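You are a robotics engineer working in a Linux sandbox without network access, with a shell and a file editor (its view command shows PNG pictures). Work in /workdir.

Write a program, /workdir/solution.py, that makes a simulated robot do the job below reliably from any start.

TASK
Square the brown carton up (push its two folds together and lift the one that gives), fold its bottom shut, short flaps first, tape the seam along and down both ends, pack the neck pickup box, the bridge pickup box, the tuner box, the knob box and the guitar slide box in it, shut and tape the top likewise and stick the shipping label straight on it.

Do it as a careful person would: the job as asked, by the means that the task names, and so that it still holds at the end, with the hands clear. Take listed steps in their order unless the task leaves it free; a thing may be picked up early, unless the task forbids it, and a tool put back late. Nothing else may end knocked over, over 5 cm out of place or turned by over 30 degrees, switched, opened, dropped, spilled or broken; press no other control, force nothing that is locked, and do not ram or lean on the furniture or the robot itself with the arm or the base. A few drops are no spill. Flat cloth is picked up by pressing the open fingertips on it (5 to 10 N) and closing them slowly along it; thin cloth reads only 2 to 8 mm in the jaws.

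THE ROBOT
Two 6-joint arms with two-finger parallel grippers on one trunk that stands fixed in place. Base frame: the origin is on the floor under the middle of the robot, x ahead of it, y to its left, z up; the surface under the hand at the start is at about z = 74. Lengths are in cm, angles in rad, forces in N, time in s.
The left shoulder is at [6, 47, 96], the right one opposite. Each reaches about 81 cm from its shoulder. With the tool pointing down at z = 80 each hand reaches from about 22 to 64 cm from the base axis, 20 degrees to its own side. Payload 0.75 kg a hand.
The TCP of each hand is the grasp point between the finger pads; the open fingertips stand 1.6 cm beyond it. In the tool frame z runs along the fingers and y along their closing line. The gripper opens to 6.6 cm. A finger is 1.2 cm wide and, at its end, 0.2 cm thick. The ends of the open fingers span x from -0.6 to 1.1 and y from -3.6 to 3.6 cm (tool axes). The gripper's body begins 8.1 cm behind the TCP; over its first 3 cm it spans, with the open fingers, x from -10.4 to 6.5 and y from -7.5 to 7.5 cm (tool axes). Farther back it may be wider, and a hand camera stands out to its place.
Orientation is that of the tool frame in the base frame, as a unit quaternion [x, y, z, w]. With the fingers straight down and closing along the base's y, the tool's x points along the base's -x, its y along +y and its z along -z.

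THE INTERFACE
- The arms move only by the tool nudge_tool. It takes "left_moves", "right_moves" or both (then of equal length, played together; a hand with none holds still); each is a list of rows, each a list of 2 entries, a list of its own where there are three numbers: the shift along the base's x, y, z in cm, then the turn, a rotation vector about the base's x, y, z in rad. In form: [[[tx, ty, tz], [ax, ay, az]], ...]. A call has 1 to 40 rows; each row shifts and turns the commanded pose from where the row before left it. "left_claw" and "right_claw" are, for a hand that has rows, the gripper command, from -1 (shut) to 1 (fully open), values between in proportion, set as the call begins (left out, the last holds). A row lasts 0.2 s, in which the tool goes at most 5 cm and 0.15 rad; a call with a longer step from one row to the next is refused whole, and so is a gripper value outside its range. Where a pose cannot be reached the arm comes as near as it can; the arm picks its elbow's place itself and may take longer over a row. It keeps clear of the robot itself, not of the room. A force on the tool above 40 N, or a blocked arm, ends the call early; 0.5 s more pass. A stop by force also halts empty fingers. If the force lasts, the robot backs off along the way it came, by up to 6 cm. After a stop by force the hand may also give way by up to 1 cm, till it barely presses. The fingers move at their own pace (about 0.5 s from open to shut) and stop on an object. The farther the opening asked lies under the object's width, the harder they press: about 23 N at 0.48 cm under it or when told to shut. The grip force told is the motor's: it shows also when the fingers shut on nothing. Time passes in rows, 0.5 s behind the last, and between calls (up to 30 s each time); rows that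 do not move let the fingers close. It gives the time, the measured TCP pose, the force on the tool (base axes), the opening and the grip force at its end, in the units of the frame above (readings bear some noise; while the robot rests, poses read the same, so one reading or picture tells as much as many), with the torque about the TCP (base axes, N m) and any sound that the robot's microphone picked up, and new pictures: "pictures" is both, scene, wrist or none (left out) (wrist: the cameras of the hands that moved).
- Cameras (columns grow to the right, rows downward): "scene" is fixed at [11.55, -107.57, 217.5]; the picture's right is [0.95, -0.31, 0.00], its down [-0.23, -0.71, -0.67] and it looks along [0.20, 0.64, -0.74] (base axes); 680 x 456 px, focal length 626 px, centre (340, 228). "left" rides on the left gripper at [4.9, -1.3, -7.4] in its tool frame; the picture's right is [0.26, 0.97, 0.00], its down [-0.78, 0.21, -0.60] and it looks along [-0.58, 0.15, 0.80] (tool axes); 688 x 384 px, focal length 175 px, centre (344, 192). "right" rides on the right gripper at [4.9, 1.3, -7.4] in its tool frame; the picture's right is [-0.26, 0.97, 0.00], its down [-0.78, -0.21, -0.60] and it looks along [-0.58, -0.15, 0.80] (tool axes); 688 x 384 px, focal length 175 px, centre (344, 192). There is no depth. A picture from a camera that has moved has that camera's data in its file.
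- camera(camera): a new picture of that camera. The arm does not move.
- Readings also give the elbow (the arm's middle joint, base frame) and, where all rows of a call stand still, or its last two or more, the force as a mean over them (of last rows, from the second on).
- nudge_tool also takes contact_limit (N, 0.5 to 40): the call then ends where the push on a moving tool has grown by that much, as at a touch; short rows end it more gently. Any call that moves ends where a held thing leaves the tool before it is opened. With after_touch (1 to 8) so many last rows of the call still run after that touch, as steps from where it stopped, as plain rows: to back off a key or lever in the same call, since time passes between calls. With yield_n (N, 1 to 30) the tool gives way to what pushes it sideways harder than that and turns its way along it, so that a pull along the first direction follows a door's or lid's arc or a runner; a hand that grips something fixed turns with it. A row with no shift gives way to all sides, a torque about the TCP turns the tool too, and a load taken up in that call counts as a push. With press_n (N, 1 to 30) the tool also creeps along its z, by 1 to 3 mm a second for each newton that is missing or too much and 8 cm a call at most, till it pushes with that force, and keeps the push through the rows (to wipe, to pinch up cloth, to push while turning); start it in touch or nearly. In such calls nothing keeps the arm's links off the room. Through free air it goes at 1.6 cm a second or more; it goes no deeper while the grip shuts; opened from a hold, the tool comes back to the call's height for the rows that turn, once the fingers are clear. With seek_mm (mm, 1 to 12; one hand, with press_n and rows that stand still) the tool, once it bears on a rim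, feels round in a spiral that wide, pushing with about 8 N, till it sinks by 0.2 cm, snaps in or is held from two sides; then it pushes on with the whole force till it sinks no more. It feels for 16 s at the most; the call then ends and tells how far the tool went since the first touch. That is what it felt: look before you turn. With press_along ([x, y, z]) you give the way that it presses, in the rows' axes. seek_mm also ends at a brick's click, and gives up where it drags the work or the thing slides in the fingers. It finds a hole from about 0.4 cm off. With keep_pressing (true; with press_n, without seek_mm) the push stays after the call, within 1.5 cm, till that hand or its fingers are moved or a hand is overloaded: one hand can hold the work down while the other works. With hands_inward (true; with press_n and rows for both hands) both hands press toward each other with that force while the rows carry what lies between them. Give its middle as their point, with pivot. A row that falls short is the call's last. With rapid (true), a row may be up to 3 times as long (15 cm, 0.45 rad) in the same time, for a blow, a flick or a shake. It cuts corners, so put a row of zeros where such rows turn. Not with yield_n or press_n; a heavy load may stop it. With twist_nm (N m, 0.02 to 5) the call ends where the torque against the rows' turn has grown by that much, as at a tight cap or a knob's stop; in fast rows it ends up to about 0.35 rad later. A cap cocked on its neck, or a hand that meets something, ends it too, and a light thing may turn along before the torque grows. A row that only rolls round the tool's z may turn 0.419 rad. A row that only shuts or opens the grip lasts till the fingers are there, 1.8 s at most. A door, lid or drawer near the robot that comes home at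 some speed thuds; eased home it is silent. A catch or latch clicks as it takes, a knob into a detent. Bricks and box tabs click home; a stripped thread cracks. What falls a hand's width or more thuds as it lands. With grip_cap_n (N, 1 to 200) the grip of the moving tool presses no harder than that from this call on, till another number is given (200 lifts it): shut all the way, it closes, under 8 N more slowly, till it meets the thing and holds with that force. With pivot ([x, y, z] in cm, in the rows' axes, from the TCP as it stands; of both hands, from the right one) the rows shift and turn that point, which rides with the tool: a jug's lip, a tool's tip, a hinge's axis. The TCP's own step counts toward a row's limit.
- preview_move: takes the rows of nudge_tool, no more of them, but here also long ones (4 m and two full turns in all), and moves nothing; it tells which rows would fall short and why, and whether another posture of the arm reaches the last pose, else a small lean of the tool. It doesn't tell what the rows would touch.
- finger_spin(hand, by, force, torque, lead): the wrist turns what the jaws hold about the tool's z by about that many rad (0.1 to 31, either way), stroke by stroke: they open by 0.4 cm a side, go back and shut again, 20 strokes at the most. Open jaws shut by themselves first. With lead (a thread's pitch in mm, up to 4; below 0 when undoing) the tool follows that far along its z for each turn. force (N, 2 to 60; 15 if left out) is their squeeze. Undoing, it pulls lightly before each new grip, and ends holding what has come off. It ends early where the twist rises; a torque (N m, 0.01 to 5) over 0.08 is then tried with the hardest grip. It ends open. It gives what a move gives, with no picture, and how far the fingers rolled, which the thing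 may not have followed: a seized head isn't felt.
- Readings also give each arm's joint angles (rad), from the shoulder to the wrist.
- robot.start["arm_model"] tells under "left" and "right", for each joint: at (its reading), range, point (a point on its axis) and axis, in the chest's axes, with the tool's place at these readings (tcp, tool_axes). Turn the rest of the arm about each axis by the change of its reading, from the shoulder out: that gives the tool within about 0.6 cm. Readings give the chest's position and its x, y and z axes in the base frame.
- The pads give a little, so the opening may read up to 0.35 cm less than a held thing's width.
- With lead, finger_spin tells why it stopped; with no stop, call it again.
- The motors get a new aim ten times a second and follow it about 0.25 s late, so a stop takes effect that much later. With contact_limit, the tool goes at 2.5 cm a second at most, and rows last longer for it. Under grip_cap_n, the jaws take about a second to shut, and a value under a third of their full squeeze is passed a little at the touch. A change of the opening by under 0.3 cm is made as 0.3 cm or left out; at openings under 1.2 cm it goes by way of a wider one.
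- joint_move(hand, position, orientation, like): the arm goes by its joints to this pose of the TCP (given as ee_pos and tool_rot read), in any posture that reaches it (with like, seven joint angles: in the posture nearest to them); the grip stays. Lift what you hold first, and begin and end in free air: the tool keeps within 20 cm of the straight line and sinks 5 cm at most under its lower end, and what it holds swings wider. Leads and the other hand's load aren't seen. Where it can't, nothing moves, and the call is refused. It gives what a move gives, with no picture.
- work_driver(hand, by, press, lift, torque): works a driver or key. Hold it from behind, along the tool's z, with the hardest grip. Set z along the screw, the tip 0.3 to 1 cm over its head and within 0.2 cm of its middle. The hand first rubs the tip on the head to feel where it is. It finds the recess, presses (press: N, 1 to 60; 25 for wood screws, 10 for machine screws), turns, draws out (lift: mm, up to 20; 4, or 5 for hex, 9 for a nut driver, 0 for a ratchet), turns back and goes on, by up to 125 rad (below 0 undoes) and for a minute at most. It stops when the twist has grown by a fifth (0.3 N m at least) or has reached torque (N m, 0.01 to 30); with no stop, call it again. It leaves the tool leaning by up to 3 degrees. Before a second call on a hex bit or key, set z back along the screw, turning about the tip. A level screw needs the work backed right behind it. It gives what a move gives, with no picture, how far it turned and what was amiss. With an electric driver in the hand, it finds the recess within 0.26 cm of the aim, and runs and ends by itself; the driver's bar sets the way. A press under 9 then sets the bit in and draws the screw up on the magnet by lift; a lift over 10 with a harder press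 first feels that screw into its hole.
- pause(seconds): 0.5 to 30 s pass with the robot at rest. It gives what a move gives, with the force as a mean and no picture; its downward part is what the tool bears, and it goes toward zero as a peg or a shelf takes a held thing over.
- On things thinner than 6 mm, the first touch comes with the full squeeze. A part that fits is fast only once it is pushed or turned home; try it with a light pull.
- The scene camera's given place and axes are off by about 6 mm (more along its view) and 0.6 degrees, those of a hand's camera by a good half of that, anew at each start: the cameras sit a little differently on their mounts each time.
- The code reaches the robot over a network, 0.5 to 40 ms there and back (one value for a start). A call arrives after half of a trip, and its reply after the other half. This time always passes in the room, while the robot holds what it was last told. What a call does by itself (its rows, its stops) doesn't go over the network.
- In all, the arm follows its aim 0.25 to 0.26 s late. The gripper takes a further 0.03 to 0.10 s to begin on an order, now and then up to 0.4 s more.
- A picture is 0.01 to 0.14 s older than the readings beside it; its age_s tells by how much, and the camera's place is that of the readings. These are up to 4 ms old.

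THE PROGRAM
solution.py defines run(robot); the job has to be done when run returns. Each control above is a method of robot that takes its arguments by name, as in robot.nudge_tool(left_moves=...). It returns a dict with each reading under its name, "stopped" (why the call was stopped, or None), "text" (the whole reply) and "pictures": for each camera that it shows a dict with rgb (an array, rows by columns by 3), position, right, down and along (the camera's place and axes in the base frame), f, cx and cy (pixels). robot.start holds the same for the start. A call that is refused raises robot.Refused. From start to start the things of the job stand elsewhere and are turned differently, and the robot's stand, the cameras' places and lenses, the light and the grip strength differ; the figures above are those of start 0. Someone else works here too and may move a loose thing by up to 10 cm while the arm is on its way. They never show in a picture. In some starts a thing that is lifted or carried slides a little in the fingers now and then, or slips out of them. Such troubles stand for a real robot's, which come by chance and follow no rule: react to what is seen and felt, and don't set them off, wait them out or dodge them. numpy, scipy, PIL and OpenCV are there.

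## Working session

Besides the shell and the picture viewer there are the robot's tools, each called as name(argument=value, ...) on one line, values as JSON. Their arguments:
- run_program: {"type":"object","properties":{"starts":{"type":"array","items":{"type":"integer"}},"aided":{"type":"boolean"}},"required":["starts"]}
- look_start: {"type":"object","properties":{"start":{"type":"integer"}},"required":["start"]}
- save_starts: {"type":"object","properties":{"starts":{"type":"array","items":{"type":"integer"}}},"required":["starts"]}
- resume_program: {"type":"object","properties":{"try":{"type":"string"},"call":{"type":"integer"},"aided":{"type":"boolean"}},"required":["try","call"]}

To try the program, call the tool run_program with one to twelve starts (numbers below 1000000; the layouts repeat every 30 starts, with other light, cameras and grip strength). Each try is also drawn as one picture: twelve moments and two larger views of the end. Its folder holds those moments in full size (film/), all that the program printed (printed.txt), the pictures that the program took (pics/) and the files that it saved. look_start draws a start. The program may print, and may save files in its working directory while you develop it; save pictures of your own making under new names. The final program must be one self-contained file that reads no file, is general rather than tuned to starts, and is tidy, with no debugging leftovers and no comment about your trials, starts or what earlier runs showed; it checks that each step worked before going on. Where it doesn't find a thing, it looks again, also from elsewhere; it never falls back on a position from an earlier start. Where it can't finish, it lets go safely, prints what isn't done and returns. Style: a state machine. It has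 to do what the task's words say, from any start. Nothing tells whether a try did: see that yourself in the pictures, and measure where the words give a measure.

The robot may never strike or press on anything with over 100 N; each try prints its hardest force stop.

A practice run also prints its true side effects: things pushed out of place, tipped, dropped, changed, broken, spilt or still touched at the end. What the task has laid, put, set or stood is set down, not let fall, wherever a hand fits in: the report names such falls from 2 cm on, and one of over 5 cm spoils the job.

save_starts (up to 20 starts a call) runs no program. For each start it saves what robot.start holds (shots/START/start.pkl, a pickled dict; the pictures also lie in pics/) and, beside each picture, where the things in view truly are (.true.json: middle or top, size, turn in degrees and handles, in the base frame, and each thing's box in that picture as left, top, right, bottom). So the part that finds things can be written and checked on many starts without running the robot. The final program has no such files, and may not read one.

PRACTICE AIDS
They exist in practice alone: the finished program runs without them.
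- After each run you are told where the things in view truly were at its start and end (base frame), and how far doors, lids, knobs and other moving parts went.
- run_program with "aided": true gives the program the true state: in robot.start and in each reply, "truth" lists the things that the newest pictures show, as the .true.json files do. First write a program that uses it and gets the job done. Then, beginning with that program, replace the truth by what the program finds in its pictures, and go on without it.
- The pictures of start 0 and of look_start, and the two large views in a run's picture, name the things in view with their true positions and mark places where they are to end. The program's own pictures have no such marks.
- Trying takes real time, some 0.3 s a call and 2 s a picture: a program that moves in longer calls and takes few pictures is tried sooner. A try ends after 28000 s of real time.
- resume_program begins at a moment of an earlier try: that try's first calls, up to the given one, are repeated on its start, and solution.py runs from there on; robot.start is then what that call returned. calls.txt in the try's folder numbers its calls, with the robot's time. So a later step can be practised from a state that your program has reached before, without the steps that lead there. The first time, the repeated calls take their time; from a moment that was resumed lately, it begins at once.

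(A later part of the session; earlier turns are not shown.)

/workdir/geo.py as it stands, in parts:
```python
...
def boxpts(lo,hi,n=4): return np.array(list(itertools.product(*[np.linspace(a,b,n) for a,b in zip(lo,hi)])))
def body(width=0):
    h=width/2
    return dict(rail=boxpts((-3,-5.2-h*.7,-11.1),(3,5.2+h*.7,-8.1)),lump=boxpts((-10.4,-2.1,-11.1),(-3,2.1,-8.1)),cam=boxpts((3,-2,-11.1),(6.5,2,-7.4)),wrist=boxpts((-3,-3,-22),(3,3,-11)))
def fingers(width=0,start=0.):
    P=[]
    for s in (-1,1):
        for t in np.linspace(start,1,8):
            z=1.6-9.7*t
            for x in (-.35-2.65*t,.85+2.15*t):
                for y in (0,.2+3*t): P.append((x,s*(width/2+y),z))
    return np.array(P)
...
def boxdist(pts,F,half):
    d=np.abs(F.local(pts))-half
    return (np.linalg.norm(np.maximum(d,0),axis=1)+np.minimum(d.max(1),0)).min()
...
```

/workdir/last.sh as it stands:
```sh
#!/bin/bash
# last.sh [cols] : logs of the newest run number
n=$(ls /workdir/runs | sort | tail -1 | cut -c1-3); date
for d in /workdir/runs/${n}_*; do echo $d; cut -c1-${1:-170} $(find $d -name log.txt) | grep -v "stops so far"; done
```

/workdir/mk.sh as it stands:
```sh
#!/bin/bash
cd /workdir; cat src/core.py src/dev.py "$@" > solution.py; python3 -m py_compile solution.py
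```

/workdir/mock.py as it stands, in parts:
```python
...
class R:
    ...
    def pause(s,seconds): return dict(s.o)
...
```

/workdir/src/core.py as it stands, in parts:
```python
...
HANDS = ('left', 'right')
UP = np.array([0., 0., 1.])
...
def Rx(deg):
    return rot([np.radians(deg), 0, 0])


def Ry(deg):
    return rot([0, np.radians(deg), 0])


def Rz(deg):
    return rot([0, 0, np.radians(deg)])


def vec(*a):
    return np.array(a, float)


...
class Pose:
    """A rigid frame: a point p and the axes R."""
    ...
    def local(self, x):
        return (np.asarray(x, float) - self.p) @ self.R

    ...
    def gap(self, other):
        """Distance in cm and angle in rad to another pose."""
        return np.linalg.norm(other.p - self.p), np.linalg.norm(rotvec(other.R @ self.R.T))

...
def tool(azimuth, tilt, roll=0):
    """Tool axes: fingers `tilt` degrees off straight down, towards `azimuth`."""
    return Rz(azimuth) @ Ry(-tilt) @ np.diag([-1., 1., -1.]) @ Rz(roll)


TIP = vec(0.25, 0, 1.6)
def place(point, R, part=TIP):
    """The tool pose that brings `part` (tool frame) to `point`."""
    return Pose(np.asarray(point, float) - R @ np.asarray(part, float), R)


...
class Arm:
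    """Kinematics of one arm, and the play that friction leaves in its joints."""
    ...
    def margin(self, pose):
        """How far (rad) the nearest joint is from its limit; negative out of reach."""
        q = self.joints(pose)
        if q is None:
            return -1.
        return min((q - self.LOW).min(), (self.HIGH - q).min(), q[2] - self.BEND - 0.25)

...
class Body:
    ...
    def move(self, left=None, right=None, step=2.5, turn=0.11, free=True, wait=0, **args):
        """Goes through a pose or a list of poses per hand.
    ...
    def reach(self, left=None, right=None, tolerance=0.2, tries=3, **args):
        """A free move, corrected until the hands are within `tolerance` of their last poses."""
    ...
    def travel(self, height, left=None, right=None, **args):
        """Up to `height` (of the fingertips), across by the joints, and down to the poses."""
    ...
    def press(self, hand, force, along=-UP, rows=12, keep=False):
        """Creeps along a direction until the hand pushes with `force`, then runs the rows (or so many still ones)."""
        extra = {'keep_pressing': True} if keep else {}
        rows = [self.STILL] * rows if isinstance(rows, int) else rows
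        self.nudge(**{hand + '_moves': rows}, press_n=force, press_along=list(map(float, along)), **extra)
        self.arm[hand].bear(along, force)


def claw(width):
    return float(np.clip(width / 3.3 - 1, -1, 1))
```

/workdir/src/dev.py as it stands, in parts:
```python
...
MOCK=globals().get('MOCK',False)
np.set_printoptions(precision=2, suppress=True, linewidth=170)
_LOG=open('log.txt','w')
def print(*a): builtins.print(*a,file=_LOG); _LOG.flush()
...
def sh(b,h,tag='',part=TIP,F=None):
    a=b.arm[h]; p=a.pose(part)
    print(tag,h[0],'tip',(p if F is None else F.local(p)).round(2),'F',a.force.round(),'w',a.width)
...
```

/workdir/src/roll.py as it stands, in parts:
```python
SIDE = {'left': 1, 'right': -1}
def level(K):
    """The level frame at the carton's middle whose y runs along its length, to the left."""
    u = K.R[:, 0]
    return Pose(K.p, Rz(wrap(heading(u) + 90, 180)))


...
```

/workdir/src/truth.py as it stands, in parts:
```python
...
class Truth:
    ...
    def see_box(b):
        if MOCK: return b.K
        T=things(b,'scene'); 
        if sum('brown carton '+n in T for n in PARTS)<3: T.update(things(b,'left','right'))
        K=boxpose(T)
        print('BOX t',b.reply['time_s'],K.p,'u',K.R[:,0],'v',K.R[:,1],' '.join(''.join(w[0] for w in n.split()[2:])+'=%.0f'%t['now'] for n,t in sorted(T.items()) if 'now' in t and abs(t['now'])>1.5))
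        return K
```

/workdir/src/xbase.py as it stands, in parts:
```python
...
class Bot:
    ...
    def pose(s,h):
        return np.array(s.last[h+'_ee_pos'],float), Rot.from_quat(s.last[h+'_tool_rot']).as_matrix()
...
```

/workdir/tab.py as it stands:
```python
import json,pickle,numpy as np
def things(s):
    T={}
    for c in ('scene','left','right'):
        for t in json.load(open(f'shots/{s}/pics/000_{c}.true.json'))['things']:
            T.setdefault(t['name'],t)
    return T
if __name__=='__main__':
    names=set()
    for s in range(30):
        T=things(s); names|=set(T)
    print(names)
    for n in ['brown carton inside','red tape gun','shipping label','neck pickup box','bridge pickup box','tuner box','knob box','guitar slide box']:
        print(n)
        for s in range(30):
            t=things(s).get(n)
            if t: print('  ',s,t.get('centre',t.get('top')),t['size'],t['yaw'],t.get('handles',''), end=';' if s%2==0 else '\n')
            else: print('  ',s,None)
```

```bash
cd /workdir && sed -i 's/rail=boxpts((-3,-5.2-h\*.7,-11.1),(3,5.2+h\*.7,-8.1))/rail=boxpts((-3,-7.5,-11.1),(3,7.5,-8.1),6)/' geo.py && cat > /tmp/s1.py <<'EOF'
import sys; sys.path.insert(0,'/workdir')
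from geo import *
def dense():
    B=[boxpts((-3,-7.5,-11.1),(3,7.5,-8.1),9),boxpts((-10.4,-2.1,-13),(-3,2.1,-8.1),7),boxpts((3,-2,-11.1),(6.5,2,-7.4)),boxpts((-3,-3,-22),(3,3,-11))]
    return np.vstack(B)
B=dense(); Fg=fingers(0,.35)
flaps=[(Pose((s*8.15,0,9.05)),vec(.15,11.3,4)) for s in(-1,1)]
wall=(Pose((0,0,0)),vec(8.3,11.3,4.85))
res=[]
A=Arm('left')
for r in (5.,):
  for az in range(-150,-29,15):
    for tilt in range(10,46,5):
      for roll in range(-180,180,15):
        R=tool(az,tilt,roll)
        for x0 in (-3,-1.5,0,1.5,3):
          c=9;m=9
          for a in (132,110,90):
            P=place(vec(x0,11.15,4.7)+Rx(a)@vec(0,.3,r),R)
            p=P(B); f=P(Fg)
            c=min(c,*[boxdist(np.vstack([p,f]),*q) for q in flaps],boxdist(p,*wall),p[:,1].min()+0.5)
            loc=(f-vec(0,11.15,4.7))@Rx(a); k=loc[:,2]>0
            c=min(c,loc[k,1].min()+1.3)
            if c<.8: break
            m=min(m,A.margin(P+vec(44,0,87.1)))
          if c>=.8 and m>.2: res.append((round(c,2),round(m,2),r,az,tilt,roll,x0))
res.sort(reverse=True)
for r in res[:25]: print(r)
EOF
time python3 /tmp/s1.py
```

```text
(np.float64(1.19), np.float64(0.73), 5.0, -60, 30, -90, 3)
(np.float64(1.12), np.float64(0.69), 5.0, -75, 20, -120, 0)
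(np.float64(1.01), np.float64(0.67), 5.0, -90, 25, -120, 0)
(np.float64(1.0), np.float64(0.73), 5.0, -60, 25, -105, 1.5)
(np.float64(0.96), np.float64(0.6), 5.0, -120, 30, -150, -3)
(np.float64(0.95), np.float64(0.72), 5.0, -75, 30, -105, 1.5)
(np.float64(0.93), np.float64(0.7), 5.0, -45, 25, -90, 3)
(np.float64(0.91), np.float64(0.7), 5.0, -45, 25, -75, 3)
(np.float64(0.88), np.float64(0.73), 5.0, -75, 25, -120, 0)
(np.float64(0.87), np.float64(0.74), 5.0, -45, 30, -90, 3)
(np.float64(0.85), np.float64(0.74), 5.0, -75, 35, -90, 1.5)
(np.float64(0.85), np.float64(0.69), 5.0, -75, 25, -105, 1.5)
(np.float64(0.83), np.float64(0.7), 5.0, -90, 30, -120, 0)
(np.float64(0.83), np.float64(0.65), 5.0, -105, 30, -135, -1.5)
(np.float64(0.83), np.float64(0.62), 5.0, -105, 20, -150, -1.5)
(np.float64(0.82), np.float64(0.76), 5.0, -60, 35, -75, 3)
(np.float64(0.82), np.float64(0.76), 5.0, -60, 35, -90, 3)
(np.float64(0.8), np.float64(0.78), 5.0, -60, 40, -75, 3)
(np.float64(0.8), np.float64(0.64), 5.0, -105, 25, -135, -1.5)
real	0m3.455s
user	0m3.486s
sys	0m0.072s
```

```bash
cd /workdir && cat > src/r2.py <<'EOF'
class Job(Truth,Squaring,Turning,Body): pass
def run(robot):
    b=Job(robot); b.K=Pose((42.5,0,87.1),Rz(-90))
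    F=level(b.see_box())
    def arc(hand,a,r=5.3):
        s=SIDE[hand]
        return F@place(vec(1.8,s*11.15,4.7)+Rx(s*a)@vec(0,s*.5,r),tool(-60*s,30,-90*s))
    def st(tag):
        print(tag); [sh(b,h,F=F) for h in HANDS]; b.see_box()
    go=lambda A,**k:b.move(**{h:[arc(h,a) for a in A] for h in HANDS},free=False,**k)
    try:
        b.move(**{h:[b.arm[h].goal+vec(0,SIDE[h]*4,0),arc(h,0)+vec(0,SIDE[h]*4,5),arc(h,0)+vec(0,SIDE[h]*2,0)] for h in HANDS},left_claw=-1,right_claw=-1)
        b.reach(**{h:arc(h,0)+vec(0,SIDE[h]*1.5,0) for h in HANDS}); st('start')
        go((0,20,40,60,80,90),step=.6); st(90)
        for a in (110,125,135):
            go([a],step=.4); st(a)
        robot.pause(seconds=30); st('held')
        go((110,90,60,30),step=.6); st('after')
        def larc(hand,a,r=6):
            s=SIDE[hand]
            return F@place(vec(-s*8.15,0,5.05)+Ry(s*a)@vec(-s*.5,0,r),tool(-90*s+s*20,42,0))
        b.travel(102,**{h:larc(h,-25) for h in HANDS})
        for A in ((-10,0,10),(20,30),(45,60)):
            b.move(**{h:[larc(h,a) for a in A] for h in HANDS},step=.6,free=False); st(A[-1])
    except (Failed,AssertionError) as e: print('FAILED',repr(e)); b.see_box()
EOF
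./mk.sh src/square.py src/truth.py src/roll.py src/r2.py; python3 mock.py 7 r
```

```text
mock: fast joint right ['move:242', 'nudge:221'] [ 35.14 -17.04  92.57] [ 0.8   0.27  1.67 -0.01  1.2   0.8 ]
mock ok 14 calls 30 s
```

resume_program(try="050_start7", call=71, aided=true)

```text
start 7: the program ran to its end; ended at 174 s after 25 calls; force stops 1, the hardest at 40 N; side effects: ship carton back bottom is still touched; ship carton front bottom is still touched; picture: runs/053_start7/film.png
truly, at the start (base frame, cm): neck pickup box middle [34.3, 33.8, 75.8], turned -113.0 degrees; brown carton inside top [44.3, 14.0, 82.3], turned -90.0 degrees; bridge pickup box middle [49.5, 39.4, 75.8], turned 130.0 degrees; tuner box middle [37.9, 51.3, 75.7], turned 65.0 degrees; knob box middle [52.6, 52.6, 75.3], turned -135.0 degrees; guitar slide box middle [56.0, -43.1, 75.5], turned 74.0 degrees; shipping label middle [59.3, 38.0, 81.5], turned -90.0 degrees; brown carton back bottom flap middle [39.7, -2.0, 75.1], turned to 0.0 degrees (shut 90.0, open 0.0); brown carton right bottom flap middle [40.1, -5.0, 74.5], turned to -0.0 degrees (shut 90.0, open 0.0); brown carton front bottom flap middle [39.7, 14.0, 74.2], turned to 0.0 degrees (shut 90.0, open 0.0); brown carton left bottom flap middle [40.1, 17.0, 74.8], turned to 0.0 degrees (shut 90.0, open 0.0); brown carton back wall middle [48.8, -2.0, 75.1], turned to 178.0 degrees (shut 90.0, open 0.0); brown carton right wall middle [48.8, -5.0, 74.5], turned to 2.0 degrees (shut 90.0, open 0.0); brown carton left wall middle [48.8, 17.0, 74.8], turned to 2.0 degrees (shut 90.0, open 0.0); brown carton back top flap middle [57.9, -2.0, 75.1], turned to 0.0 degrees (shut 90.0, open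 0.0); brown carton right top flap middle [57.5, -5.0, 74.5], turned to -0.0 degrees (shut 90.0, open 0.0)
truly, at the end (base frame, cm): brown carton middle [34.6, -1.2, 88.0], turned -100.0 degrees; neck pickup box middle [34.3, 33.8, 75.8], turned -113.0 degrees; brown carton inside top [42.6, -3.0, 92.5], turned -100.0 degrees; bridge pickup box middle [49.5, 39.4, 75.8], turned 130.0 degrees; tuner box middle [37.9, 51.3, 75.7], turned 65.0 degrees; knob box middle [52.6, 52.6, 75.3], turned -135.0 degrees; guitar slide box middle [56.0, -43.1, 75.5], turned 74.0 degrees; shipping label middle [59.3, 38.0, 81.5], turned -90.0 degrees; brown carton front bottom flap middle [35.0, -2.1, 97.1], turned to 7.5 degrees (shut 90.0, open 0.0); brown carton back bottom flap middle [50.0, -4.6, 97.1], turned to 8.6 degrees (shut 90.0, open 0.0); brown carton back wall middle [50.8, -4.0, 88.0], turned to 89.7 degrees (shut 90.0, open 0.0); brown carton left bottom flap middle [43.9, 4.0, 94.3], turned to 75.4 degrees (shut 90.0, open 0.0); brown carton right bottom flap middle [41.3, -10.2, 93.0], turned to 76.0 degrees (shut 90.0, open 0.0); brown carton left wall middle [44.6, 8.4, 89.0], turned to 90.3 degrees (shut 90.0, open 0.0); brown carton right wall middle [40.8, -13.6, 87.1], turned to 90.3 degrees (shut 90.0, open 0.0); brown carton front top flap middle [35.0, -0.5, 78.9], turned to 3.3 degrees (shut 90.0, open 0.0)
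truly, parts that move: brown carton back bottom flap turns from 90 (shut) to 0 (open) degrees: 0 at the start, 0 to 10.5 on the way, 8.6 at the end; brown carton right bottom flap turns from 90 (shut) to 0 (open) degrees: -0 at the start, -8.9 to 125.9 on the way, 76 at the end; brown carton front bottom flap turns from 90 (shut) to 0 (open) degrees: 0 at the start, 0 to 10.6 on the way, 7.5 at the end; brown carton left bottom flap turns from 90 (shut) to 0 (open) degrees: 0 at the start, -8 to 124.5 on the way, 75.4 at the end; brown carton back wall turns from 90 (shut) to 0 (open) degrees: 178 at the start, 89.7 to 178 on the way, 89.7 at the end; brown carton right wall turns from 90 (shut) to 0 (open) degrees: 2 at the start, 2 to 90.3 on the way, 90.3 at the end; brown carton left wall turns from 90 (shut) to 0 (open) degrees: 2 at the start, 2 to 90.3 on the way, 90.3 at the end; brown carton back top flap turns from 90 (shut) to 0 (open) degrees: 0 at the start, 0 to 0 on the way, 0 at the end
```

```bash
cd /workdir && ./last.sh
```

```text
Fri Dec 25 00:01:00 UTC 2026
/workdir/runs/053_start7
BOX t 114.5 [42.51 -0.03 87.12] u [-0.01 -1.    0.  ] v [ 0. -0. -1.] bw=91 lbf=-8 lw=89 rbf=-9 rw=89
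start
 l tip [ 1.78 13.04 10.12] F [ 2. -2. -3.] w 0.0
 r tip [  1.87 -13.22  10.02] F [ 6.  5. -3.] w 0.0
BOX t 119.7 [42.51 -0.03 87.12] u [-0.01 -1.    0.  ] v [ 0. -0. -1.] bw=91 lbf=-8 lw=89 rbf=-9 rw=89
90
 l tip [2.54 6.61 5.73] F [2. 2. 6.] w 0.0
 r tip [ 2.55 -6.49  6.17] F [ 3. -0.  9.] w 0.0
BOX t 124.5 [42.76 -0.05 87.12] u [-0.01 -1.   -0.  ] v [ 0.  0. -1.] bw=90 lbf=82 lw=90 rbf=79 rw=90
110
 l tip [2.35 6.48 4.06] F [ 2. -1.  7.] w 0.0
 r tip [ 2.4  -6.43  4.41] F [ 1. -0.  8.] w 0.0
BOX t 126.0 [42.6  -0.06 87.12] u [-0.01 -1.   -0.  ] v [-0.  0. -1.] bw=90 lbf=104 lw=90 rbf=101 rw=90
125
 l tip [1.9  6.41 2.77] F [ 2. -2.  8.] w 0.0
 r tip [ 2.1  -6.5   3.17] F [2. 1. 7.] w 0.0
BOX t 127.3 [42.5  -0.06 87.12] u [-0.01 -1.   -0.  ] v [-0.  0. -1.] bw=90 lbf=120 lw=90 rbf=117 rw=90
135
 l tip [1.79 6.52 2.33] F [ 3. -4. 12.] w 0.0
 r tip [ 2.   -6.76  2.54] F [3. 4. 9.] w 0.0
BOX t 128.6 [42.48 -0.06 87.13] u [-0.01 -1.   -0.  ] v [ 0.  0. -1.] bw=90 lbf=124 lw=90 rbf=126 rw=90
held
 l tip [1.79 6.52 2.33] F [ 3. -4. 12.] w 0.0
 r tip [ 2.   -6.76  2.54] F [3. 4. 9.] w 0.0
BOX t 128.6 [42.41 -0.04 87.13] u [-0.01 -1.    0.  ] v [-0. -0. -1.] bw=90 lbf=124 lw=90 rbf=126 rw=90
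after
 l tip [1.62 8.91 9.42] F [ 9. -8. -2.] w 0.0
 r tip [ 1.89 -8.93  9.6 ] F [ 9.  9. -1.] w 0.0
BOX t 163.2 [42.5  -0.05 87.12] u [-0.01 -1.   -0.  ] v [-0.  0. -1.] bw=90 lbf=75 lw=90 rbf=76 rw=90
10
 l tip [-8.86 -0.48 10.7 ] F [-11.  10.  -1.] w 0.0
 r tip [ 9.34 -1.5  11.05] F [19.  8.  3.] w 0.0
BOX t 170.3 [41.73 -0.67 87.31] u [-0.07 -1.   -0.01] v [ 0.01  0.01 -1.  ] bbf=10 bw=90 fbf=10 ftf=4 lbf=75 lw=90 rbf=76 rw=90
30
 l tip [-8.33 -1.53 11.01] F [-18.  15.   6.] w 0.0
 r tip [ 9.53 -3.28 11.32] F [24.  5.  6.] w 0.0
BOX t 171.7 [42.01 -1.59 87.6 ] u [-0.12 -0.99 -0.04] v [ 0.01  0.04 -1.  ] bbf=10 bw=90 fbf=11 ftf=6 lbf=75 lw=90 rbf=76 rw=90
STOP stopped in row 6 (left hand): the force on the tool passed its limit at 40 N (the readings
FAILED Failed('stopped in row 6 (left hand): the force on the tool passed its limit at 40 N (the readings are from after the stop); the commanded pose is now the measured
BOX t 173.6 [42.69 -2.61 88.03] u [-0.17 -0.98 -0.09] v [ 0.01  0.08 -1.  ] bbf=9 bw=90 fbf=8 ftf=3 lbf=75 lw=90 rbf=76 rw=90
```

```bash
cd /workdir && grep -n "" runs/053_start7/calls.txt | sed -n 72,90p | tr '\n' ' '; cat > src/r2.py <<'EOF'
class Job(Truth,Squaring,Turning,Body): pass
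def run(robot):
    b=Job(robot); b.K=Pose((42.5,0,87.1),Rz(-90))
    F=level(b.see_box())
    def arc(hand,a,r=5.3):
        s=SIDE[hand]
        return F@place(vec(1.8,s*11.15,4.7)+Rx(s*a)@vec(0,s*.5,r),tool(-60*s,30,-90*s))
    def st(tag):
        print(tag); [sh(b,h,F=F) for h in HANDS]; b.see_box()
    go=lambda A,**k:b.move(**{h:[arc(h,a) for a in A] for h in HANDS},free=False,**k)
    try:
        b.move(**{h:[b.arm[h].goal+vec(0,SIDE[h]*4,0),arc(h,0)+vec(0,SIDE[h]*4,5),arc(h,0)+vec(0,SIDE[h]*2,0)] for h in HANDS},left_claw=-1,right_claw=-1)
        b.reach(**{h:arc(h,0)+vec(0,SIDE[h]*1.5,0) for h in HANDS})
        go((0,20,40,60,80,100,120,135),step=.8,wait=5); st(135)
        go((110,90,60),step=.8); b.see_box()
        for top in (135,135,135,150,165):
            go(np.linspace(60,top,6),step=.8,wait=5); st(top)
            go(np.linspace(top,60,6),step=.8); b.see_box()
    except (Failed,AssertionError) as e: print('FAILED',repr(e)); b.see_box()
EOF
./mk.sh src/square.py src/truth.py src/roll.py src/r2.py; python3 mock.py 7 r
```

```text
72:72 114.5 s camera 73:73 117.5 s nudge_tool 74:74 118.3 s nudge_tool 75:75 119.0 s nudge_tool 76:76 119.7 s nudge_tool 77:77 119.7 s camera 78:78 124.5 s nudge_tool 79:79 124.5 s camera 80:80 126.0 s nudge_tool 81:81 126.0 s camera 82:82 127.3 s nudge_tool 83:83 127.3 s camera 84:84 128.6 s nudge_tool 85:85 128.6 s camera 86:86 159.1 s pause 87:87 159.1 s camera 88:88 163.2 s nudge_tool 89:89 163.2 s camera 90:90 168.2 s nudge_tool mock: fast joint right ['move:242', 'nudge:221'] [ 35.14 -17.04  92.57] [ 0.8   0.27  1.67 -0.01  1.2   0.8 ]
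mock ok 17 calls 51 s
```

resume_program(try="050_start7", call=71, aided=true)

```text
start 7: the program ran to its end; ended at 163 s after 27 calls; force stops 0; side effects: none; picture: runs/054_start7/film.png
truly, at the start (base frame, cm): neck pickup box middle [34.3, 33.8, 75.8], turned -113.0 degrees; brown carton inside top [44.3, 14.0, 82.3], turned -90.0 degrees; bridge pickup box middle [49.5, 39.4, 75.8], turned 130.0 degrees; tuner box middle [37.9, 51.3, 75.7], turned 65.0 degrees; knob box middle [52.6, 52.6, 75.3], turned -135.0 degrees; guitar slide box middle [56.0, -43.1, 75.5], turned 74.0 degrees; shipping label middle [59.3, 38.0, 81.5], turned -90.0 degrees; brown carton back bottom flap middle [39.7, -2.0, 75.1], turned to 0.0 degrees (shut 90.0, open 0.0); brown carton right bottom flap middle [40.1, -5.0, 74.5], turned to -0.0 degrees (shut 90.0, open 0.0); brown carton front bottom flap middle [39.7, 14.0, 74.2], turned to 0.0 degrees (shut 90.0, open 0.0); brown carton left bottom flap middle [40.1, 17.0, 74.8], turned to 0.0 degrees (shut 90.0, open 0.0); brown carton back wall middle [48.8, -2.0, 75.1], turned to 178.0 degrees (shut 90.0, open 0.0); brown carton right wall middle [48.8, -5.0, 74.5], turned to 2.0 degrees (shut 90.0, open 0.0); brown carton left wall middle [48.8, 17.0, 74.8], turned to 2.0 degrees (shut 90.0, open 0.0); brown carton back top flap middle [57.9, -2.0, 75.1], turned to 0.0 degrees (shut 90.0, open 0.0); brown carton right top flap middle [57.5, -5.0, 74.5], turned to -0.0 degrees (shut 90.0, open 0.0)
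truly, at the end (base frame, cm): brown carton middle [34.4, 0.3, 87.1], turned -91.0 degrees; neck pickup box middle [34.3, 33.8, 75.8], turned -113.0 degrees; brown carton inside top [42.6, 0.2, 91.6], turned -91.0 degrees; bridge pickup box middle [49.5, 39.4, 75.8], turned 130.0 degrees; tuner box middle [37.9, 51.3, 75.7], turned 65.0 degrees; knob box middle [52.6, 52.6, 75.3], turned -135.0 degrees; guitar slide box middle [56.0, -43.1, 75.5], turned 74.0 degrees; shipping label middle [59.3, 38.0, 81.5], turned -90.0 degrees; brown carton left bottom flap middle [42.6, 7.3, 92.9], turned to 74.6 degrees (shut 90.0, open 0.0); brown carton right bottom flap middle [42.6, -7.2, 92.8], turned to 75.4 degrees (shut 90.0, open 0.0); brown carton right wall middle [42.5, -11.2, 87.1], turned to 88.8 degrees (shut 90.0, open 0.0); brown carton left wall middle [42.7, 11.2, 87.1], turned to 88.8 degrees (shut 90.0, open 0.0); brown carton back bottom flap middle [50.7, -0.2, 96.3], turned to 0.0 degrees (shut 90.0, open 0.0); brown carton front bottom flap middle [34.4, 0.3, 96.3], turned to 0.0 degrees (shut 90.0, open 0.0); brown carton back wall middle [50.7, -0.2, 87.1], turned to 91.2 degrees (shut 90.0, open 0.0); brown carton right top flap middle [42.4, -11.2, 78.4], turned to -0.0 degrees (shut 90.0, open 0.0)
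truly, parts that move: brown carton back bottom flap turns from 90 (shut) to 0 (open) degrees: 0 at the start, 0 to 0 on the way, 0 at the end; brown carton right bottom flap turns from 90 (shut) to 0 (open) degrees: -0 at the start, -8.9 to 126 on the way, 75.4 at the end; brown carton front bottom flap turns from 90 (shut) to 0 (open) degrees: 0 at the start, 0 to 0 on the way, 0 at the end; brown carton left bottom flap turns from 90 (shut) to 0 (open) degrees: 0 at the start, -8 to 124.9 on the way, 74.6 at the end; brown carton back wall turns from 90 (shut) to 0 (open) degrees: 178 at the start, 90.7 to 178 on the way, 91.2 at the end; brown carton right wall turns from 90 (shut) to 0 (open) degrees: 2 at the start, 2 to 89.3 on the way, 88.8 at the end; brown carton left wall turns from 90 (shut) to 0 (open) degrees: 2 at the start, 2 to 89.3 on the way, 88.8 at the end; brown carton back top flap turns from 90 (shut) to 0 (open) degrees: 0 at the start, 0 to 0 on the way, 0 at the end
```

```bash
cd /workdir && ./last.sh
```

```text
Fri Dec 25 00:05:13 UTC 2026
/workdir/runs/054_start7
BOX t 114.5 [42.51 -0.03 87.12] u [-0.01 -1.    0.  ] v [ 0. -0. -1.] bw=91 lbf=-8 lw=89 rbf=-9 rw=89
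135
 l tip [1.99 6.62 2.34] F [ 4. -4. 12.] w 0.0
 r tip [ 2.02 -6.56  2.38] F [ 4.  5. 11.] w 0.0
BOX t 124.2 [42.51  0.02 87.13] u [-0.02 -1.   -0.  ] v [-0.  0. -1.] bw=91 lbf=125 lw=89 rbf=126 rw=89
BOX t 126.8 [42.62 -0.01 87.12] u [-0.02 -1.    0.  ] v [ 0. -0. -1.] bw=91 lbf=68 lw=89 rbf=68 rw=89
135
 l tip [1.9  6.42 2.21] F [ 2. -4. 12.] w 0.0
 r tip [ 1.87 -6.53  2.34] F [2. 3. 7.] w 0.0
BOX t 130.5 [42.55 -0.01 87.13] u [-0.02 -1.   -0.  ] v [-0.  0. -1.] bw=91 lbf=125 lw=89 rbf=126 rw=89
BOX t 133.2 [42.56 -0.   87.12] u [-0.02 -1.    0.  ] v [ 0. -0. -1.] bw=91 lbf=72 lw=89 rbf=72 rw=89
135
 l tip [1.94 6.4  2.19] F [ 6. -7. 11.] w 0.0
 r tip [ 1.99 -6.46  2.34] F [ 4.  6. 12.] w 0.0
BOX t 137.0 [42.61 -0.02 87.13] u [-0.01 -1.   -0.  ] v [-0.  0. -1.] bw=91 lbf=125 lw=89 rbf=126 rw=89
BOX t 139.7 [42.52 -0.01 87.12] u [-0.02 -1.    0.  ] v [ 0. -0. -1.] bw=91 lbf=73 lw=89 rbf=74 rw=89
135
 l tip [1.77 6.37 2.18] F [ 6. -8. 11.] w 0.0
 r tip [ 1.97 -6.51  2.32] F [ 5.  7. 11.] w 0.0
BOX t 143.4 [42.55 -0.01 87.13] u [-0.02 -1.   -0.  ] v [-0.  0. -1.] bw=91 lbf=125 lw=89 rbf=126 rw=89
BOX t 146.2 [42.55 -0.   87.12] u [-0.02 -1.    0.  ] v [ 0. -0. -1.] bw=91 lbf=74 lw=89 rbf=75 rw=89
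150
 l tip [1.27 6.48 2.37] F [  7. -13.   7.] w 0.0
 r tip [ 1.4  -6.49  2.39] F [ 8. 14.  7.] w 0.0
BOX t 150.9 [42.04 -0.01 87.12] u [-0.02 -1.   -0.  ] v [ 0.  0. -1.] bw=91 lbf=124 lw=89 rbf=125 rw=89
BOX t 154.7 [42.56 -0.   87.12] u [-0.02 -1.    0.  ] v [ 0. -0. -1.] bw=91 lbf=74 lw=89 rbf=75 rw=89
165
 l tip [0.45 6.47 2.38] F [  7. -17.  10.] w 0.0
 r tip [ 0.59 -6.52  2.43] F [ 8. 20. 10.] w 0.0
BOX t 159.4 [41.46 -0.02 87.08] u [-0.02 -1.   -0.  ] v [ 0.  0. -1.] bw=91 lbf=122 lw=89 rbf=124 rw=89
BOX t 163.1 [42.57 -0.   87.12] u [-0.02 -1.    0.  ] v [ 0. -0. -1.] bw=91 lbf=75 lw=89 rbf=75 rw=89
```

```bash
cd /workdir && cat > src/shut.py <<'EOF'


def fork(hand, y, z, lean=0., gap=3., x=-6.3):
    """A hand astride the near long flap, its inner fingertip at (x, y, z) over a short flap."""
    s = SIDE[hand]
    return place((x, s * y, z), Ry(lean) @ tool(-90 * s, 48), (.25, s * gap / 2, 1.6))


class Shutting:
    def st(b, tag, F):
        print(tag); [sh(b, h, F=F) for h in HANDS]; b.see_box()

    def tuck(self):
        F = level(self.see_box())
        both = lambda *steps: {h: [F @ fork(h, *a) for a in steps] for h in HANDS}
        self.move(**{h: [self.arm[h].goal + vec(0, SIDE[h] * 4, 0), F @ fork(h, 16, 14), F @ fork(h, 14, 10)] for h in HANDS},
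                  left_claw=claw(3), right_claw=claw(3))
        self.reach(**both((13.3, 10))); self.st('start', F)
        self.move(**both((6.3, 9.3), (6.5, 7)), step=.7, free=False); self.st('in', F)
        self.move(**both((7, 4.3)), step=.5, free=False); self.st('down', F)
        self.move(**both((7, 4.3, 15), (7, 4.3, 30)), turn=.06, free=False); self.st(30, F)
        self.move(**both((7, 4.6, 45), (7, 5.1, 58)), turn=.06, free=False, wait=10); self.st(58, F)
        self.move(**both((7, 5.4, 45), (7, 5.6, 30)), turn=.06, free=False); self.st('back', F)
        self.move(**both((10, 7, 30, 3, -5.6), (14, 8, 30, 3, -5)), step=.7); self.st('out', F)

    def fold_long(self):
        F = level(self.see_box())

        def arc(hand, a, r=6):
            s = SIDE[hand]
            return F @ place(vec(-s * 8.15, 0, 5.05) + Ry(s * a) @ vec(-s * .5, 0, r), tool(-80 * s, 42))
        self.travel(F.p[2] + 15, left=arc('left', 10), right=arc('right', -18), left_claw=-1, right_claw=-1)
        for A in ((20, -8), (35, 10), (55, 40), (75, 70), (88, 88)):
            self.move(**{h: arc(h, a) for h, a in zip(HANDS, A)}, step=.6, free=False); self.st(A, F)
        self.move(**{h: [arc(h, a) for a in (70, 50, 30)] for h in HANDS}, step=.6, free=False); self.st('rest', F)
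EOF
cat > src/r2.py <<'EOF'
class Job(Truth,Squaring,Turning,Shutting,Body): pass
def run(robot):
    b=Job(robot); b.K=Pose((42.5,0,87.1),Rz(-90))
    try:
        b.tuck(); b.fold_long()
    except (Failed,AssertionError) as e: print('FAILED',repr(e)); b.see_box()
EOF
./mk.sh src/square.py src/truth.py src/roll.py src/shut.py src/r2.py; python3 mock.py 7 r
```

```text
mock: fast joint right ['tuck:533', 'move:242'] [ 35.14 -17.04  92.57] [ 0.8   0.27  1.67 -0.01  1.2   0.8 ]
mock ok 18 calls 37 s
```

resume_program(try="050_start7", call=71, aided=true)

```text
start 7: the program ran to its end; ended at 148 s after 29 calls; force stops 0; side effects: ship carton back bottom is still touched; ship carton front bottom is still touched; picture: runs/055_start7/film.png
truly, at the start (base frame, cm): neck pickup box middle [34.3, 33.8, 75.8], turned -113.0 degrees; brown carton inside top [44.3, 14.0, 82.3], turned -90.0 degrees; bridge pickup box middle [49.5, 39.4, 75.8], turned 130.0 degrees; tuner box middle [37.9, 51.3, 75.7], turned 65.0 degrees; knob box middle [52.6, 52.6, 75.3], turned -135.0 degrees; guitar slide box middle [56.0, -43.1, 75.5], turned 74.0 degrees; shipping label middle [59.3, 38.0, 81.5], turned -90.0 degrees; brown carton back bottom flap middle [39.7, -2.0, 75.1], turned to 0.0 degrees (shut 90.0, open 0.0); brown carton right bottom flap middle [40.1, -5.0, 74.5], turned to -0.0 degrees (shut 90.0, open 0.0); brown carton front bottom flap middle [39.7, 14.0, 74.2], turned to 0.0 degrees (shut 90.0, open 0.0); brown carton left bottom flap middle [40.1, 17.0, 74.8], turned to 0.0 degrees (shut 90.0, open 0.0); brown carton back wall middle [48.8, -2.0, 75.1], turned to 178.0 degrees (shut 90.0, open 0.0); brown carton right wall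 middle [48.8, -5.0, 74.5], turned to 2.0 degrees (shut 90.0, open 0.0); brown carton left wall middle [48.8, 17.0, 74.8], turned to 2.0 degrees (shut 90.0, open 0.0); brown carton back top flap middle [57.9, -2.0, 75.1], turned to 0.0 degrees (shut 90.0, open 0.0); brown carton right top flap middle [57.5, -5.0, 74.5], turned to -0.0 degrees (shut 90.0, open 0.0)
truly, at the end (base frame, cm): brown carton middle [37.3, -0.2, 87.1], turned -113.0 degrees; neck pickup box middle [34.3, 33.8, 75.8], turned -113.0 degrees; brown carton inside top [44.7, -3.4, 91.8], turned -113.0 degrees; bridge pickup box middle [49.5, 39.4, 75.8], turned 130.0 degrees; tuner box middle [37.9, 51.3, 75.7], turned 65.0 degrees; knob box middle [52.6, 52.6, 75.3], turned -135.0 degrees; guitar slide box middle [56.0, -43.1, 75.5], turned 74.0 degrees; shipping label middle [59.3, 38.0, 81.5], turned -90.0 degrees; brown carton front bottom flap middle [37.8, -0.5, 96.2], turned to 11.9 degrees (shut 90.0, open 0.0); brown carton back bottom flap middle [51.6, -6.3, 96.6], turned to 8.6 degrees (shut 90.0, open 0.0); brown carton right bottom flap middle [41.8, -10.0, 92.9], turned to 77.2 degrees (shut 90.0, open 0.0); brown carton back wall middle [52.3, -6.6, 87.5], turned to 90.1 degrees (shut 90.0, open 0.0); brown carton left bottom flap middle [47.5, 3.3, 92.8], turned to 77.8 degrees (shut 90.0, open 0.0); brown carton right wall middle [40.4, -13.7, 87.3], turned to 89.9 degrees (shut 90.0, open 0.0); brown carton left wall middle [49.2, 6.9, 87.3], turned to 89.9 degrees (shut 90.0, open 0.0); brown carton front top flap middle [37.7, -0.4, 78.0], turned to 4.4 degrees (shut 90.0, open 0.0)
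truly, parts that move: brown carton back bottom flap turns from 90 (shut) to 0 (open) degrees: 0 at the start, 0 to 9.8 on the way, 8.6 at the end; brown carton right bottom flap turns from 90 (shut) to 0 (open) degrees: -0 at the start, -8.9 to 98.2 on the way, 77.2 at the end; brown carton front bottom flap turns from 90 (shut) to 0 (open) degrees: 0 at the start, 0 to 34 on the way, 11.9 at the end; brown carton left bottom flap turns from 90 (shut) to 0 (open) degrees: 0 at the start, -8 to 98.3 on the way, 77.8 at the end; brown carton back wall turns from 90 (shut) to 0 (open) degrees: 178 at the start, 90.1 to 178 on the way, 90.1 at the end; brown carton right wall turns from 90 (shut) to 0 (open) degrees: 2 at the start, 2 to 89.9 on the way, 89.9 at the end; brown carton left wall turns from 90 (shut) to 0 (open) degrees: 2 at the start, 2 to 89.9 on the way, 89.9 at the end; brown carton back top flap turns from 90 (shut) to 0 (open) degrees: 0 at the start, 0 to 1.2 on the way, 1.2 at the end
```

```bash
cd /workdir && ./last.sh
```

```text
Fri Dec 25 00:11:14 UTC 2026
/workdir/runs/055_start7
BOX t 114.5 [42.51 -0.03 87.12] u [-0.01 -1.    0.  ] v [ 0. -0. -1.] bw=91 lbf=-8 lw=89 rbf=-9 rw=89
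start
 l tip [-7.8  13.29  9.97] F [ 9. -5. -1.] w 3.0
 r tip [ -7.82 -13.2   10.19] F [-8. -4. -0.] w 2.95
BOX t 121.9 [42.5  -0.01 87.14] u [-0.01 -1.   -0.  ] v [-0.  0. -1.] lbf=-8 lw=89 rbf=-9 rw=89
in
 l tip [-7.2   6.81  7.91] F [2. 0. 9.] w 3.01
 r tip [-7.36 -6.48  7.84] F [2. 1. 8.] w 2.97
BOX t 125.5 [42.16  0.09 87.12] u [-0.03 -1.    0.  ] v [ 0. -0. -1.] bw=91 lbf=60 lw=89 rbf=59 rw=89
down
 l tip [-7.7   7.02  5.11] F [ 1. -1.  8.] w 3.0
 r tip [-7.81 -6.9   4.92] F [1. 1. 7.] w 2.95
BOX t 127.2 [41.94  0.14 87.14] u [-0.03 -1.   -0.  ] v [ 0.  0. -1.] ftf=4 lbf=95 lw=89 rbf=97 rw=89
30
 l tip [-7.73  6.9   5.56] F [-9.  4.  3.] w 3.04
 r tip [-7.71 -6.83  5.58] F [-7. -4.  4.] w 2.98
BOX t 129.7 [42.54  0.1  87.14] u [-0.03 -1.   -0.  ] v [ 0. -0. -1.] fbf=15 lbf=98 lw=89 rbf=98 rw=89
58
 l tip [-7.27  6.82  6.86] F [-9.  5.  4.] w 3.04
 r tip [-7.15 -6.9   6.87] F [-6. -2.  4.] w 2.98
BOX t 134.1 [42.89  0.05 87.14] u [-0.03 -1.    0.  ] v [-0.  0. -1.] fbf=34 lbf=87 lw=89 rbf=84 rw=89
back
 l tip [-7.48  7.01  6.59] F [ 9. -6. -1.] w 2.98
 r tip [-7.68 -7.02  6.69] F [ 9.  5. -1.] w 2.94
BOX t 136.4 [42.75  0.1  87.14] u [-0.03 -1.    0.  ] v [-0.  0. -1.] fbf=16 lbf=84 lw=89 rbf=80 rw=89
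out
 l tip [-6.2  14.14  8.87] F [10. -6. -3.] w 3.0
 r tip [ -6.15 -14.06   8.73] F [ 9.  4. -3.] w 2.95
BOX t 139.2 [42.7   0.1  87.14] u [-0.03 -1.   -0.  ] v [-0.  0. -1.] fbf=13 lbf=81 lw=89 rbf=76 rw=89
BOX t 139.2 [42.7   0.1  87.14] u [-0.03 -1.   -0.  ] v [-0.  0. -1.] fbf=13 lbf=81 lw=89 rbf=76 rw=89
(20, -8)
 l tip [-7.32 -0.51 10.9 ] F [-9.  7.  2.] w 0.0
 r tip [10.15 -0.66 10.8 ] F [20. 12.  3.] w 0.0
BOX t 142.8 [43.06 -0.34 87.12] u [-0.08 -1.    0.  ] v [ 0. -0. -1.] bbf=8 bw=91 fbf=13 lbf=81 lw=89 rbf=76 rw=89
(35, 10)
 l tip [-6.52 -0.91 10.72] F [-14.  10.   6.] w 0.0
 r tip [10.19 -2.4  10.85] F [24.  8.  3.] w 0.0
BOX t 144.2 [43.5  -1.27 87.14] u [-0.18 -0.98 -0.  ] v [ 0.  0. -1.] bbf=9 bw=91 fbf=13 ftf=3 lbf=81 lw=89 rbf=76 rw=89
(55, 40)
 l tip [-6.03 -1.59 10.1 ] F [-20.  15.  12.] w 0.0
 r tip [10.01 -4.54 11.01] F [26.  2.  7.] w 0.0
BOX t 145.9 [43.96 -2.54 87.11] u [-0.32 -0.95 -0.  ] v [ 0.01 -0.   -1.  ] bbf=10 bw=90 fbf=14 ftf=8 lbf=81 lw=90 rbf=77 rw=90
STOP stopped in row 6 (right hand): the arm was blocked; the commanded pose is now the measured
FAILED Failed('stopped in row 6 (right hand): the arm was blocked; the commanded pose is now the measured one')
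BOX t 147.8 [44.79 -3.43 87.32] u [-0.39 -0.92 -0.  ] v [ 0.02 -0.01 -1.  ] bbf=9 bw=90 fbf=12 ftf=4 lbf=78 lw=90 rbf=77 rw=90
```

```bash
cd /workdir && cat > src/shut.py <<'EOF'


def fork(hand, y, z, lean=0., gap=3., x=-6.3):
    """A hand astride the near long flap, its inner fingertip at (x, y, z) over a short flap."""
    s = SIDE[hand]
    return place((x, s * y, z), Ry(lean) @ tool(-90 * s, 48), (.25, s * gap / 2, 1.6))


def on_long(side, angle, y, r=6., off=.5):
    """A point just outside the near (-1) or far (1) long flap when it is folded by `angle`."""
    return vec(side * 8.15, y, 5.05) + Ry(-side * angle) @ vec(side * off, 0, r)


class Shutting:
    def st(b, tag, F):
        print(tag, *[(h[0], F.local(b.arm[h].pose(TIP)), b.arm[h].force.round(), round(np.degrees(b.arm[h].pose.gap(b.arm[h].goal)[1]))) for h in HANDS]); b.see_box()

    def tuck(self):
        F = level(self.see_box())
        one = lambda h, *steps: [F @ fork(h, *a) for a in steps]
        both = lambda *steps: {h: one(h, *steps) for h in HANDS}
        self.move(**{h: [self.arm[h].goal + vec(0, SIDE[h] * 4, 0), F @ fork(h, 16, 14), F @ fork(h, 14, 10)] for h in HANDS},
                  left_claw=claw(3), right_claw=claw(3))
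        self.reach(**both((13.3, 10)))
        self.move(**both((6.3, 9.3), (6.5, 7), (7, 4.3)), step=.7, free=False); self.st('down', F)
        self.move(**both((7, 4.3, 15), (7, 4.3, 30), (7, 4.8, 45)), turn=.06, free=False); self.st(45, F)
        self.move(**both((7, 5.4, 58, 1.5, -6.3)), turn=.06, free=False, left_claw=claw(1.5), right_claw=claw(1.5)); self.st(58, F)
        self.move(right=one('right', (7, 6, 46, 3, -6), (10, 7, 46, 3, -5.6), (14, 8, 46, 3, -5)), step=.7, right_claw=claw(3)); self.st('out', F)
        push = lambda a, off=.5: F @ place(on_long(-1, a, -3, 5.5, off), tool(70, 35))
        self.move(right=[push(40, 4) + vec(0, -10, 0), push(40, 3)], right_claw=-1)
        self.move(right=[push(40), push(52)], step=.5, free=False); self.st('take', F)
        self.move(left=one('left', (7, 6, 55, 3, -5.6), (10, 7, 55, 3, -5.2), (14, 8, 55, 3, -5)), step=.7, left_claw=claw(3)); self.st('left out', F)
        self.move(right=[push(a) for a in (65, 78, 88)], step=.5, free=False); self.st('near', F)
        self.press('right', 8, keep=True, rows=6); self.st('pressed', F)
        far = lambda a, off=.5: F @ place(on_long(1, a, 4, 4.9, off), tool(-90, 35), (.25, 3.3, 1.6))
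        self.move(left=[far(0, 2) + vec(0, 12, 0), far(0, 2)], left_claw=1); self.st('far', F)
        self.move(left=[far(a) for a in (0, 15, 30, 45)], step=.6, free=False); self.st(45, F)
        self.move(left=[far(a) for a in (60, 75, 88)], step=.6, free=False); self.st(88, F)
        self.press('left', 10, keep=True, rows=6); self.st('held', F)
        self.move(right=[self.right.goal + UP * 5, self.right.goal + vec(0, -15, 8)]); self.st('free', F)
EOF
cat > src/r2.py <<'EOF'
class Job(Truth,Squaring,Turning,Shutting,Body): pass
def run(robot):
    b=Job(robot); b.K=Pose((42.5,0,87.1),Rz(-90))
    try:
        b.tuck()
    except (Failed,AssertionError) as e: print('FAILED',repr(e)); b.see_box()
EOF
sed -i "s/^np.set_printoptions(precision=2, suppress=True, linewidth=170)/np.set_printoptions(precision=2, suppress=True, linewidth=170, legacy='1.25')/" src/dev.py
sed -i "s|print(tag, \*\[(h\[0\], F.local(b.arm\[h\].pose(TIP)), b.arm\[h\].force.round(), round(np.degrees(b.arm\[h\].pose.gap(b.arm\[h\].goal)\[1\]))) for h in HANDS\])|print(tag, *['%s %s %s %.0f' % (h[0], F.local(b.arm[h].pose(TIP)), b.arm[h].force.round(), np.degrees(b.arm[h].pose.gap(b.arm[h].goal)[1])) for h in HANDS])|" src/shut.py
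./mk.sh src/square.py src/truth.py src/roll.py src/shut.py src/r2.py; python3 mock.py 7 r
```

```text
mock: fast joint right ['tuck:539', 'move:242'] [ 35.14 -17.04  92.57] [ 0.8   0.27  1.67 -0.01  1.2   0.8 ]
mock ok 19 calls 44 s
```

resume_program(try="050_start7", call=71, aided=true)

```text
start 7: the program ran to its end; ended at 132 s after 12 calls; force stops 0; side effects: ship carton front bottom is still touched; picture: runs/056_start7/film.png
truly, at the start (base frame, cm): neck pickup box middle [34.3, 33.8, 75.8], turned -113.0 degrees; brown carton inside top [44.3, 14.0, 82.3], turned -90.0 degrees; bridge pickup box middle [49.5, 39.4, 75.8], turned 130.0 degrees; tuner box middle [37.9, 51.3, 75.7], turned 65.0 degrees; knob box middle [52.6, 52.6, 75.3], turned -135.0 degrees; guitar slide box middle [56.0, -43.1, 75.5], turned 74.0 degrees; shipping label middle [59.3, 38.0, 81.5], turned -90.0 degrees; brown carton back bottom flap middle [39.7, -2.0, 75.1], turned to 0.0 degrees (shut 90.0, open 0.0); brown carton right bottom flap middle [40.1, -5.0, 74.5], turned to -0.0 degrees (shut 90.0, open 0.0); brown carton front bottom flap middle [39.7, 14.0, 74.2], turned to 0.0 degrees (shut 90.0, open 0.0); brown carton left bottom flap middle [40.1, 17.0, 74.8], turned to 0.0 degrees (shut 90.0, open 0.0); brown carton back wall middle [48.8, -2.0, 75.1], turned to 178.0 degrees (shut 90.0, open 0.0); brown carton right wall middle [48.8, -5.0, 74.5], turned to 2.0 degrees (shut 90.0, open 0.0); brown carton left wall middle [48.8, 17.0, 74.8], turned to 2.0 degrees (shut 90.0, open 0.0); brown carton back top flap middle [57.9, -2.0, 75.1], turned to 0.0 degrees (shut 90.0, open 0.0); brown carton right top flap middle [57.5, -5.0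, 74.5], turned to -0.0 degrees (shut 90.0, open 0.0)
truly, at the end (base frame, cm): brown carton middle [35.0, 0.0, 87.4], turned -91.0 degrees; neck pickup box middle [34.3, 33.8, 75.8], turned -113.0 degrees; brown carton inside top [43.3, -0.1, 91.7], turned -91.0 degrees; bridge pickup box middle [49.5, 39.4, 75.8], turned 130.0 degrees; tuner box middle [37.9, 51.3, 75.7], turned 65.0 degrees; knob box middle [52.6, 52.6, 75.3], turned -135.0 degrees; guitar slide box middle [56.0, -43.1, 75.5], turned 74.0 degrees; shipping label middle [59.3, 38.0, 81.5], turned -90.0 degrees; brown carton right bottom flap middle [43.2, -7.4, 92.3], turned to 85.0 degrees (shut 90.0, open 0.0); brown carton left bottom flap middle [43.3, 6.9, 92.1], turned to 87.5 degrees (shut 90.0, open 0.0); brown carton front bottom flap middle [37.8, 0.0, 95.5], turned to 40.8 degrees (shut 90.0, open 0.0); brown carton right wall middle [43.0, -11.5, 87.3], turned to 88.8 degrees (shut 90.0, open 0.0); brown carton left wall middle [43.4, 10.9, 87.3], turned to 88.8 degrees (shut 90.0, open 0.0); brown carton back bottom flap middle [51.5, -0.6, 96.2], turned to 0.0 degrees (shut 90.0, open 0.0); brown carton left top flap middle [43.2, 10.9, 78.5], turned to 0.0 degrees (shut 90.0, open 0.0); brown carton right top flap middle [42.8, -11.4, 78.5], turned to -0.0 degrees (shut 90.0, open 0.0)
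truly, parts that move: brown carton back bottom flap turns from 90 (shut) to 0 (open) degrees: 0 at the start, 0 to 0 on the way, 0 at the end; brown carton right bottom flap turns from 90 (shut) to 0 (open) degrees: -0 at the start, -8.9 to 90.2 on the way, 85 at the end; brown carton front bottom flap turns from 90 (shut) to 0 (open) degrees: 0 at the start, 0 to 40.8 on the way, 40.8 at the end; brown carton left bottom flap turns from 90 (shut) to 0 (open) degrees: 0 at the start, -8 to 95.4 on the way, 87.5 at the end; brown carton back wall turns from 90 (shut) to 0 (open) degrees: 178 at the start, 90.7 to 178 on the way, 90.7 at the end; brown carton right wall turns from 90 (shut) to 0 (open) degrees: 2 at the start, 2 to 89.7 on the way, 88.8 at the end; brown carton left wall turns from 90 (shut) to 0 (open) degrees: 2 at the start, 2 to 89.7 on the way, 88.8 at the end; brown carton back top flap turns from 90 (shut) to 0 (open) degrees: 0 at the start, 0 to 0 on the way, 0 at the end
```

```bash
cd /workdir && ./last.sh
```

```text
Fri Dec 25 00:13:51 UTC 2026
/workdir/runs/056_start7
BOX t 114.5 [42.51 -0.03 87.12] u [-0.01 -1.    0.  ] v [ 0. -0. -1.] bw=91 lbf=-8 lw=89 rbf=-9 rw=89
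down l [-7.84  6.72  5.07] [ 0. -0.  8.] 1 r [-7.67 -6.78  5.38] [1. 1. 7.] 2
BOX t 126.0 [42.   -0.35 87.14] u [-0.01 -1.   -0.  ] v [-0.  0. -1.] lbf=95 lw=89 rbf=90 rw=89
45 l [-7.82  6.66  6.47] [-9.  4.  5.] 2 r [-7.28 -6.77  6.83] [-7. -5.  3.] 2
BOX t 129.6 [43.   -0.35 87.14] u [-0.02 -1.    0.  ] v [-0. -0. -1.] fbf=22 lbf=88 lw=90 rbf=83 rw=90
STOP stopped in row 4 (left hand): the held thing left the tool; the commanded pose is now the 
FAILED Failed('stopped in row 4 (left hand): the held thing left the tool; the commanded pose is now the measured one')
BOX t 131.5 [43.2  -0.3  87.28] u [-0.02 -1.    0.  ] v [-0.02  0.   -1.  ] fbf=41 lbf=88 lw=89 rbf=85 rw=89
```

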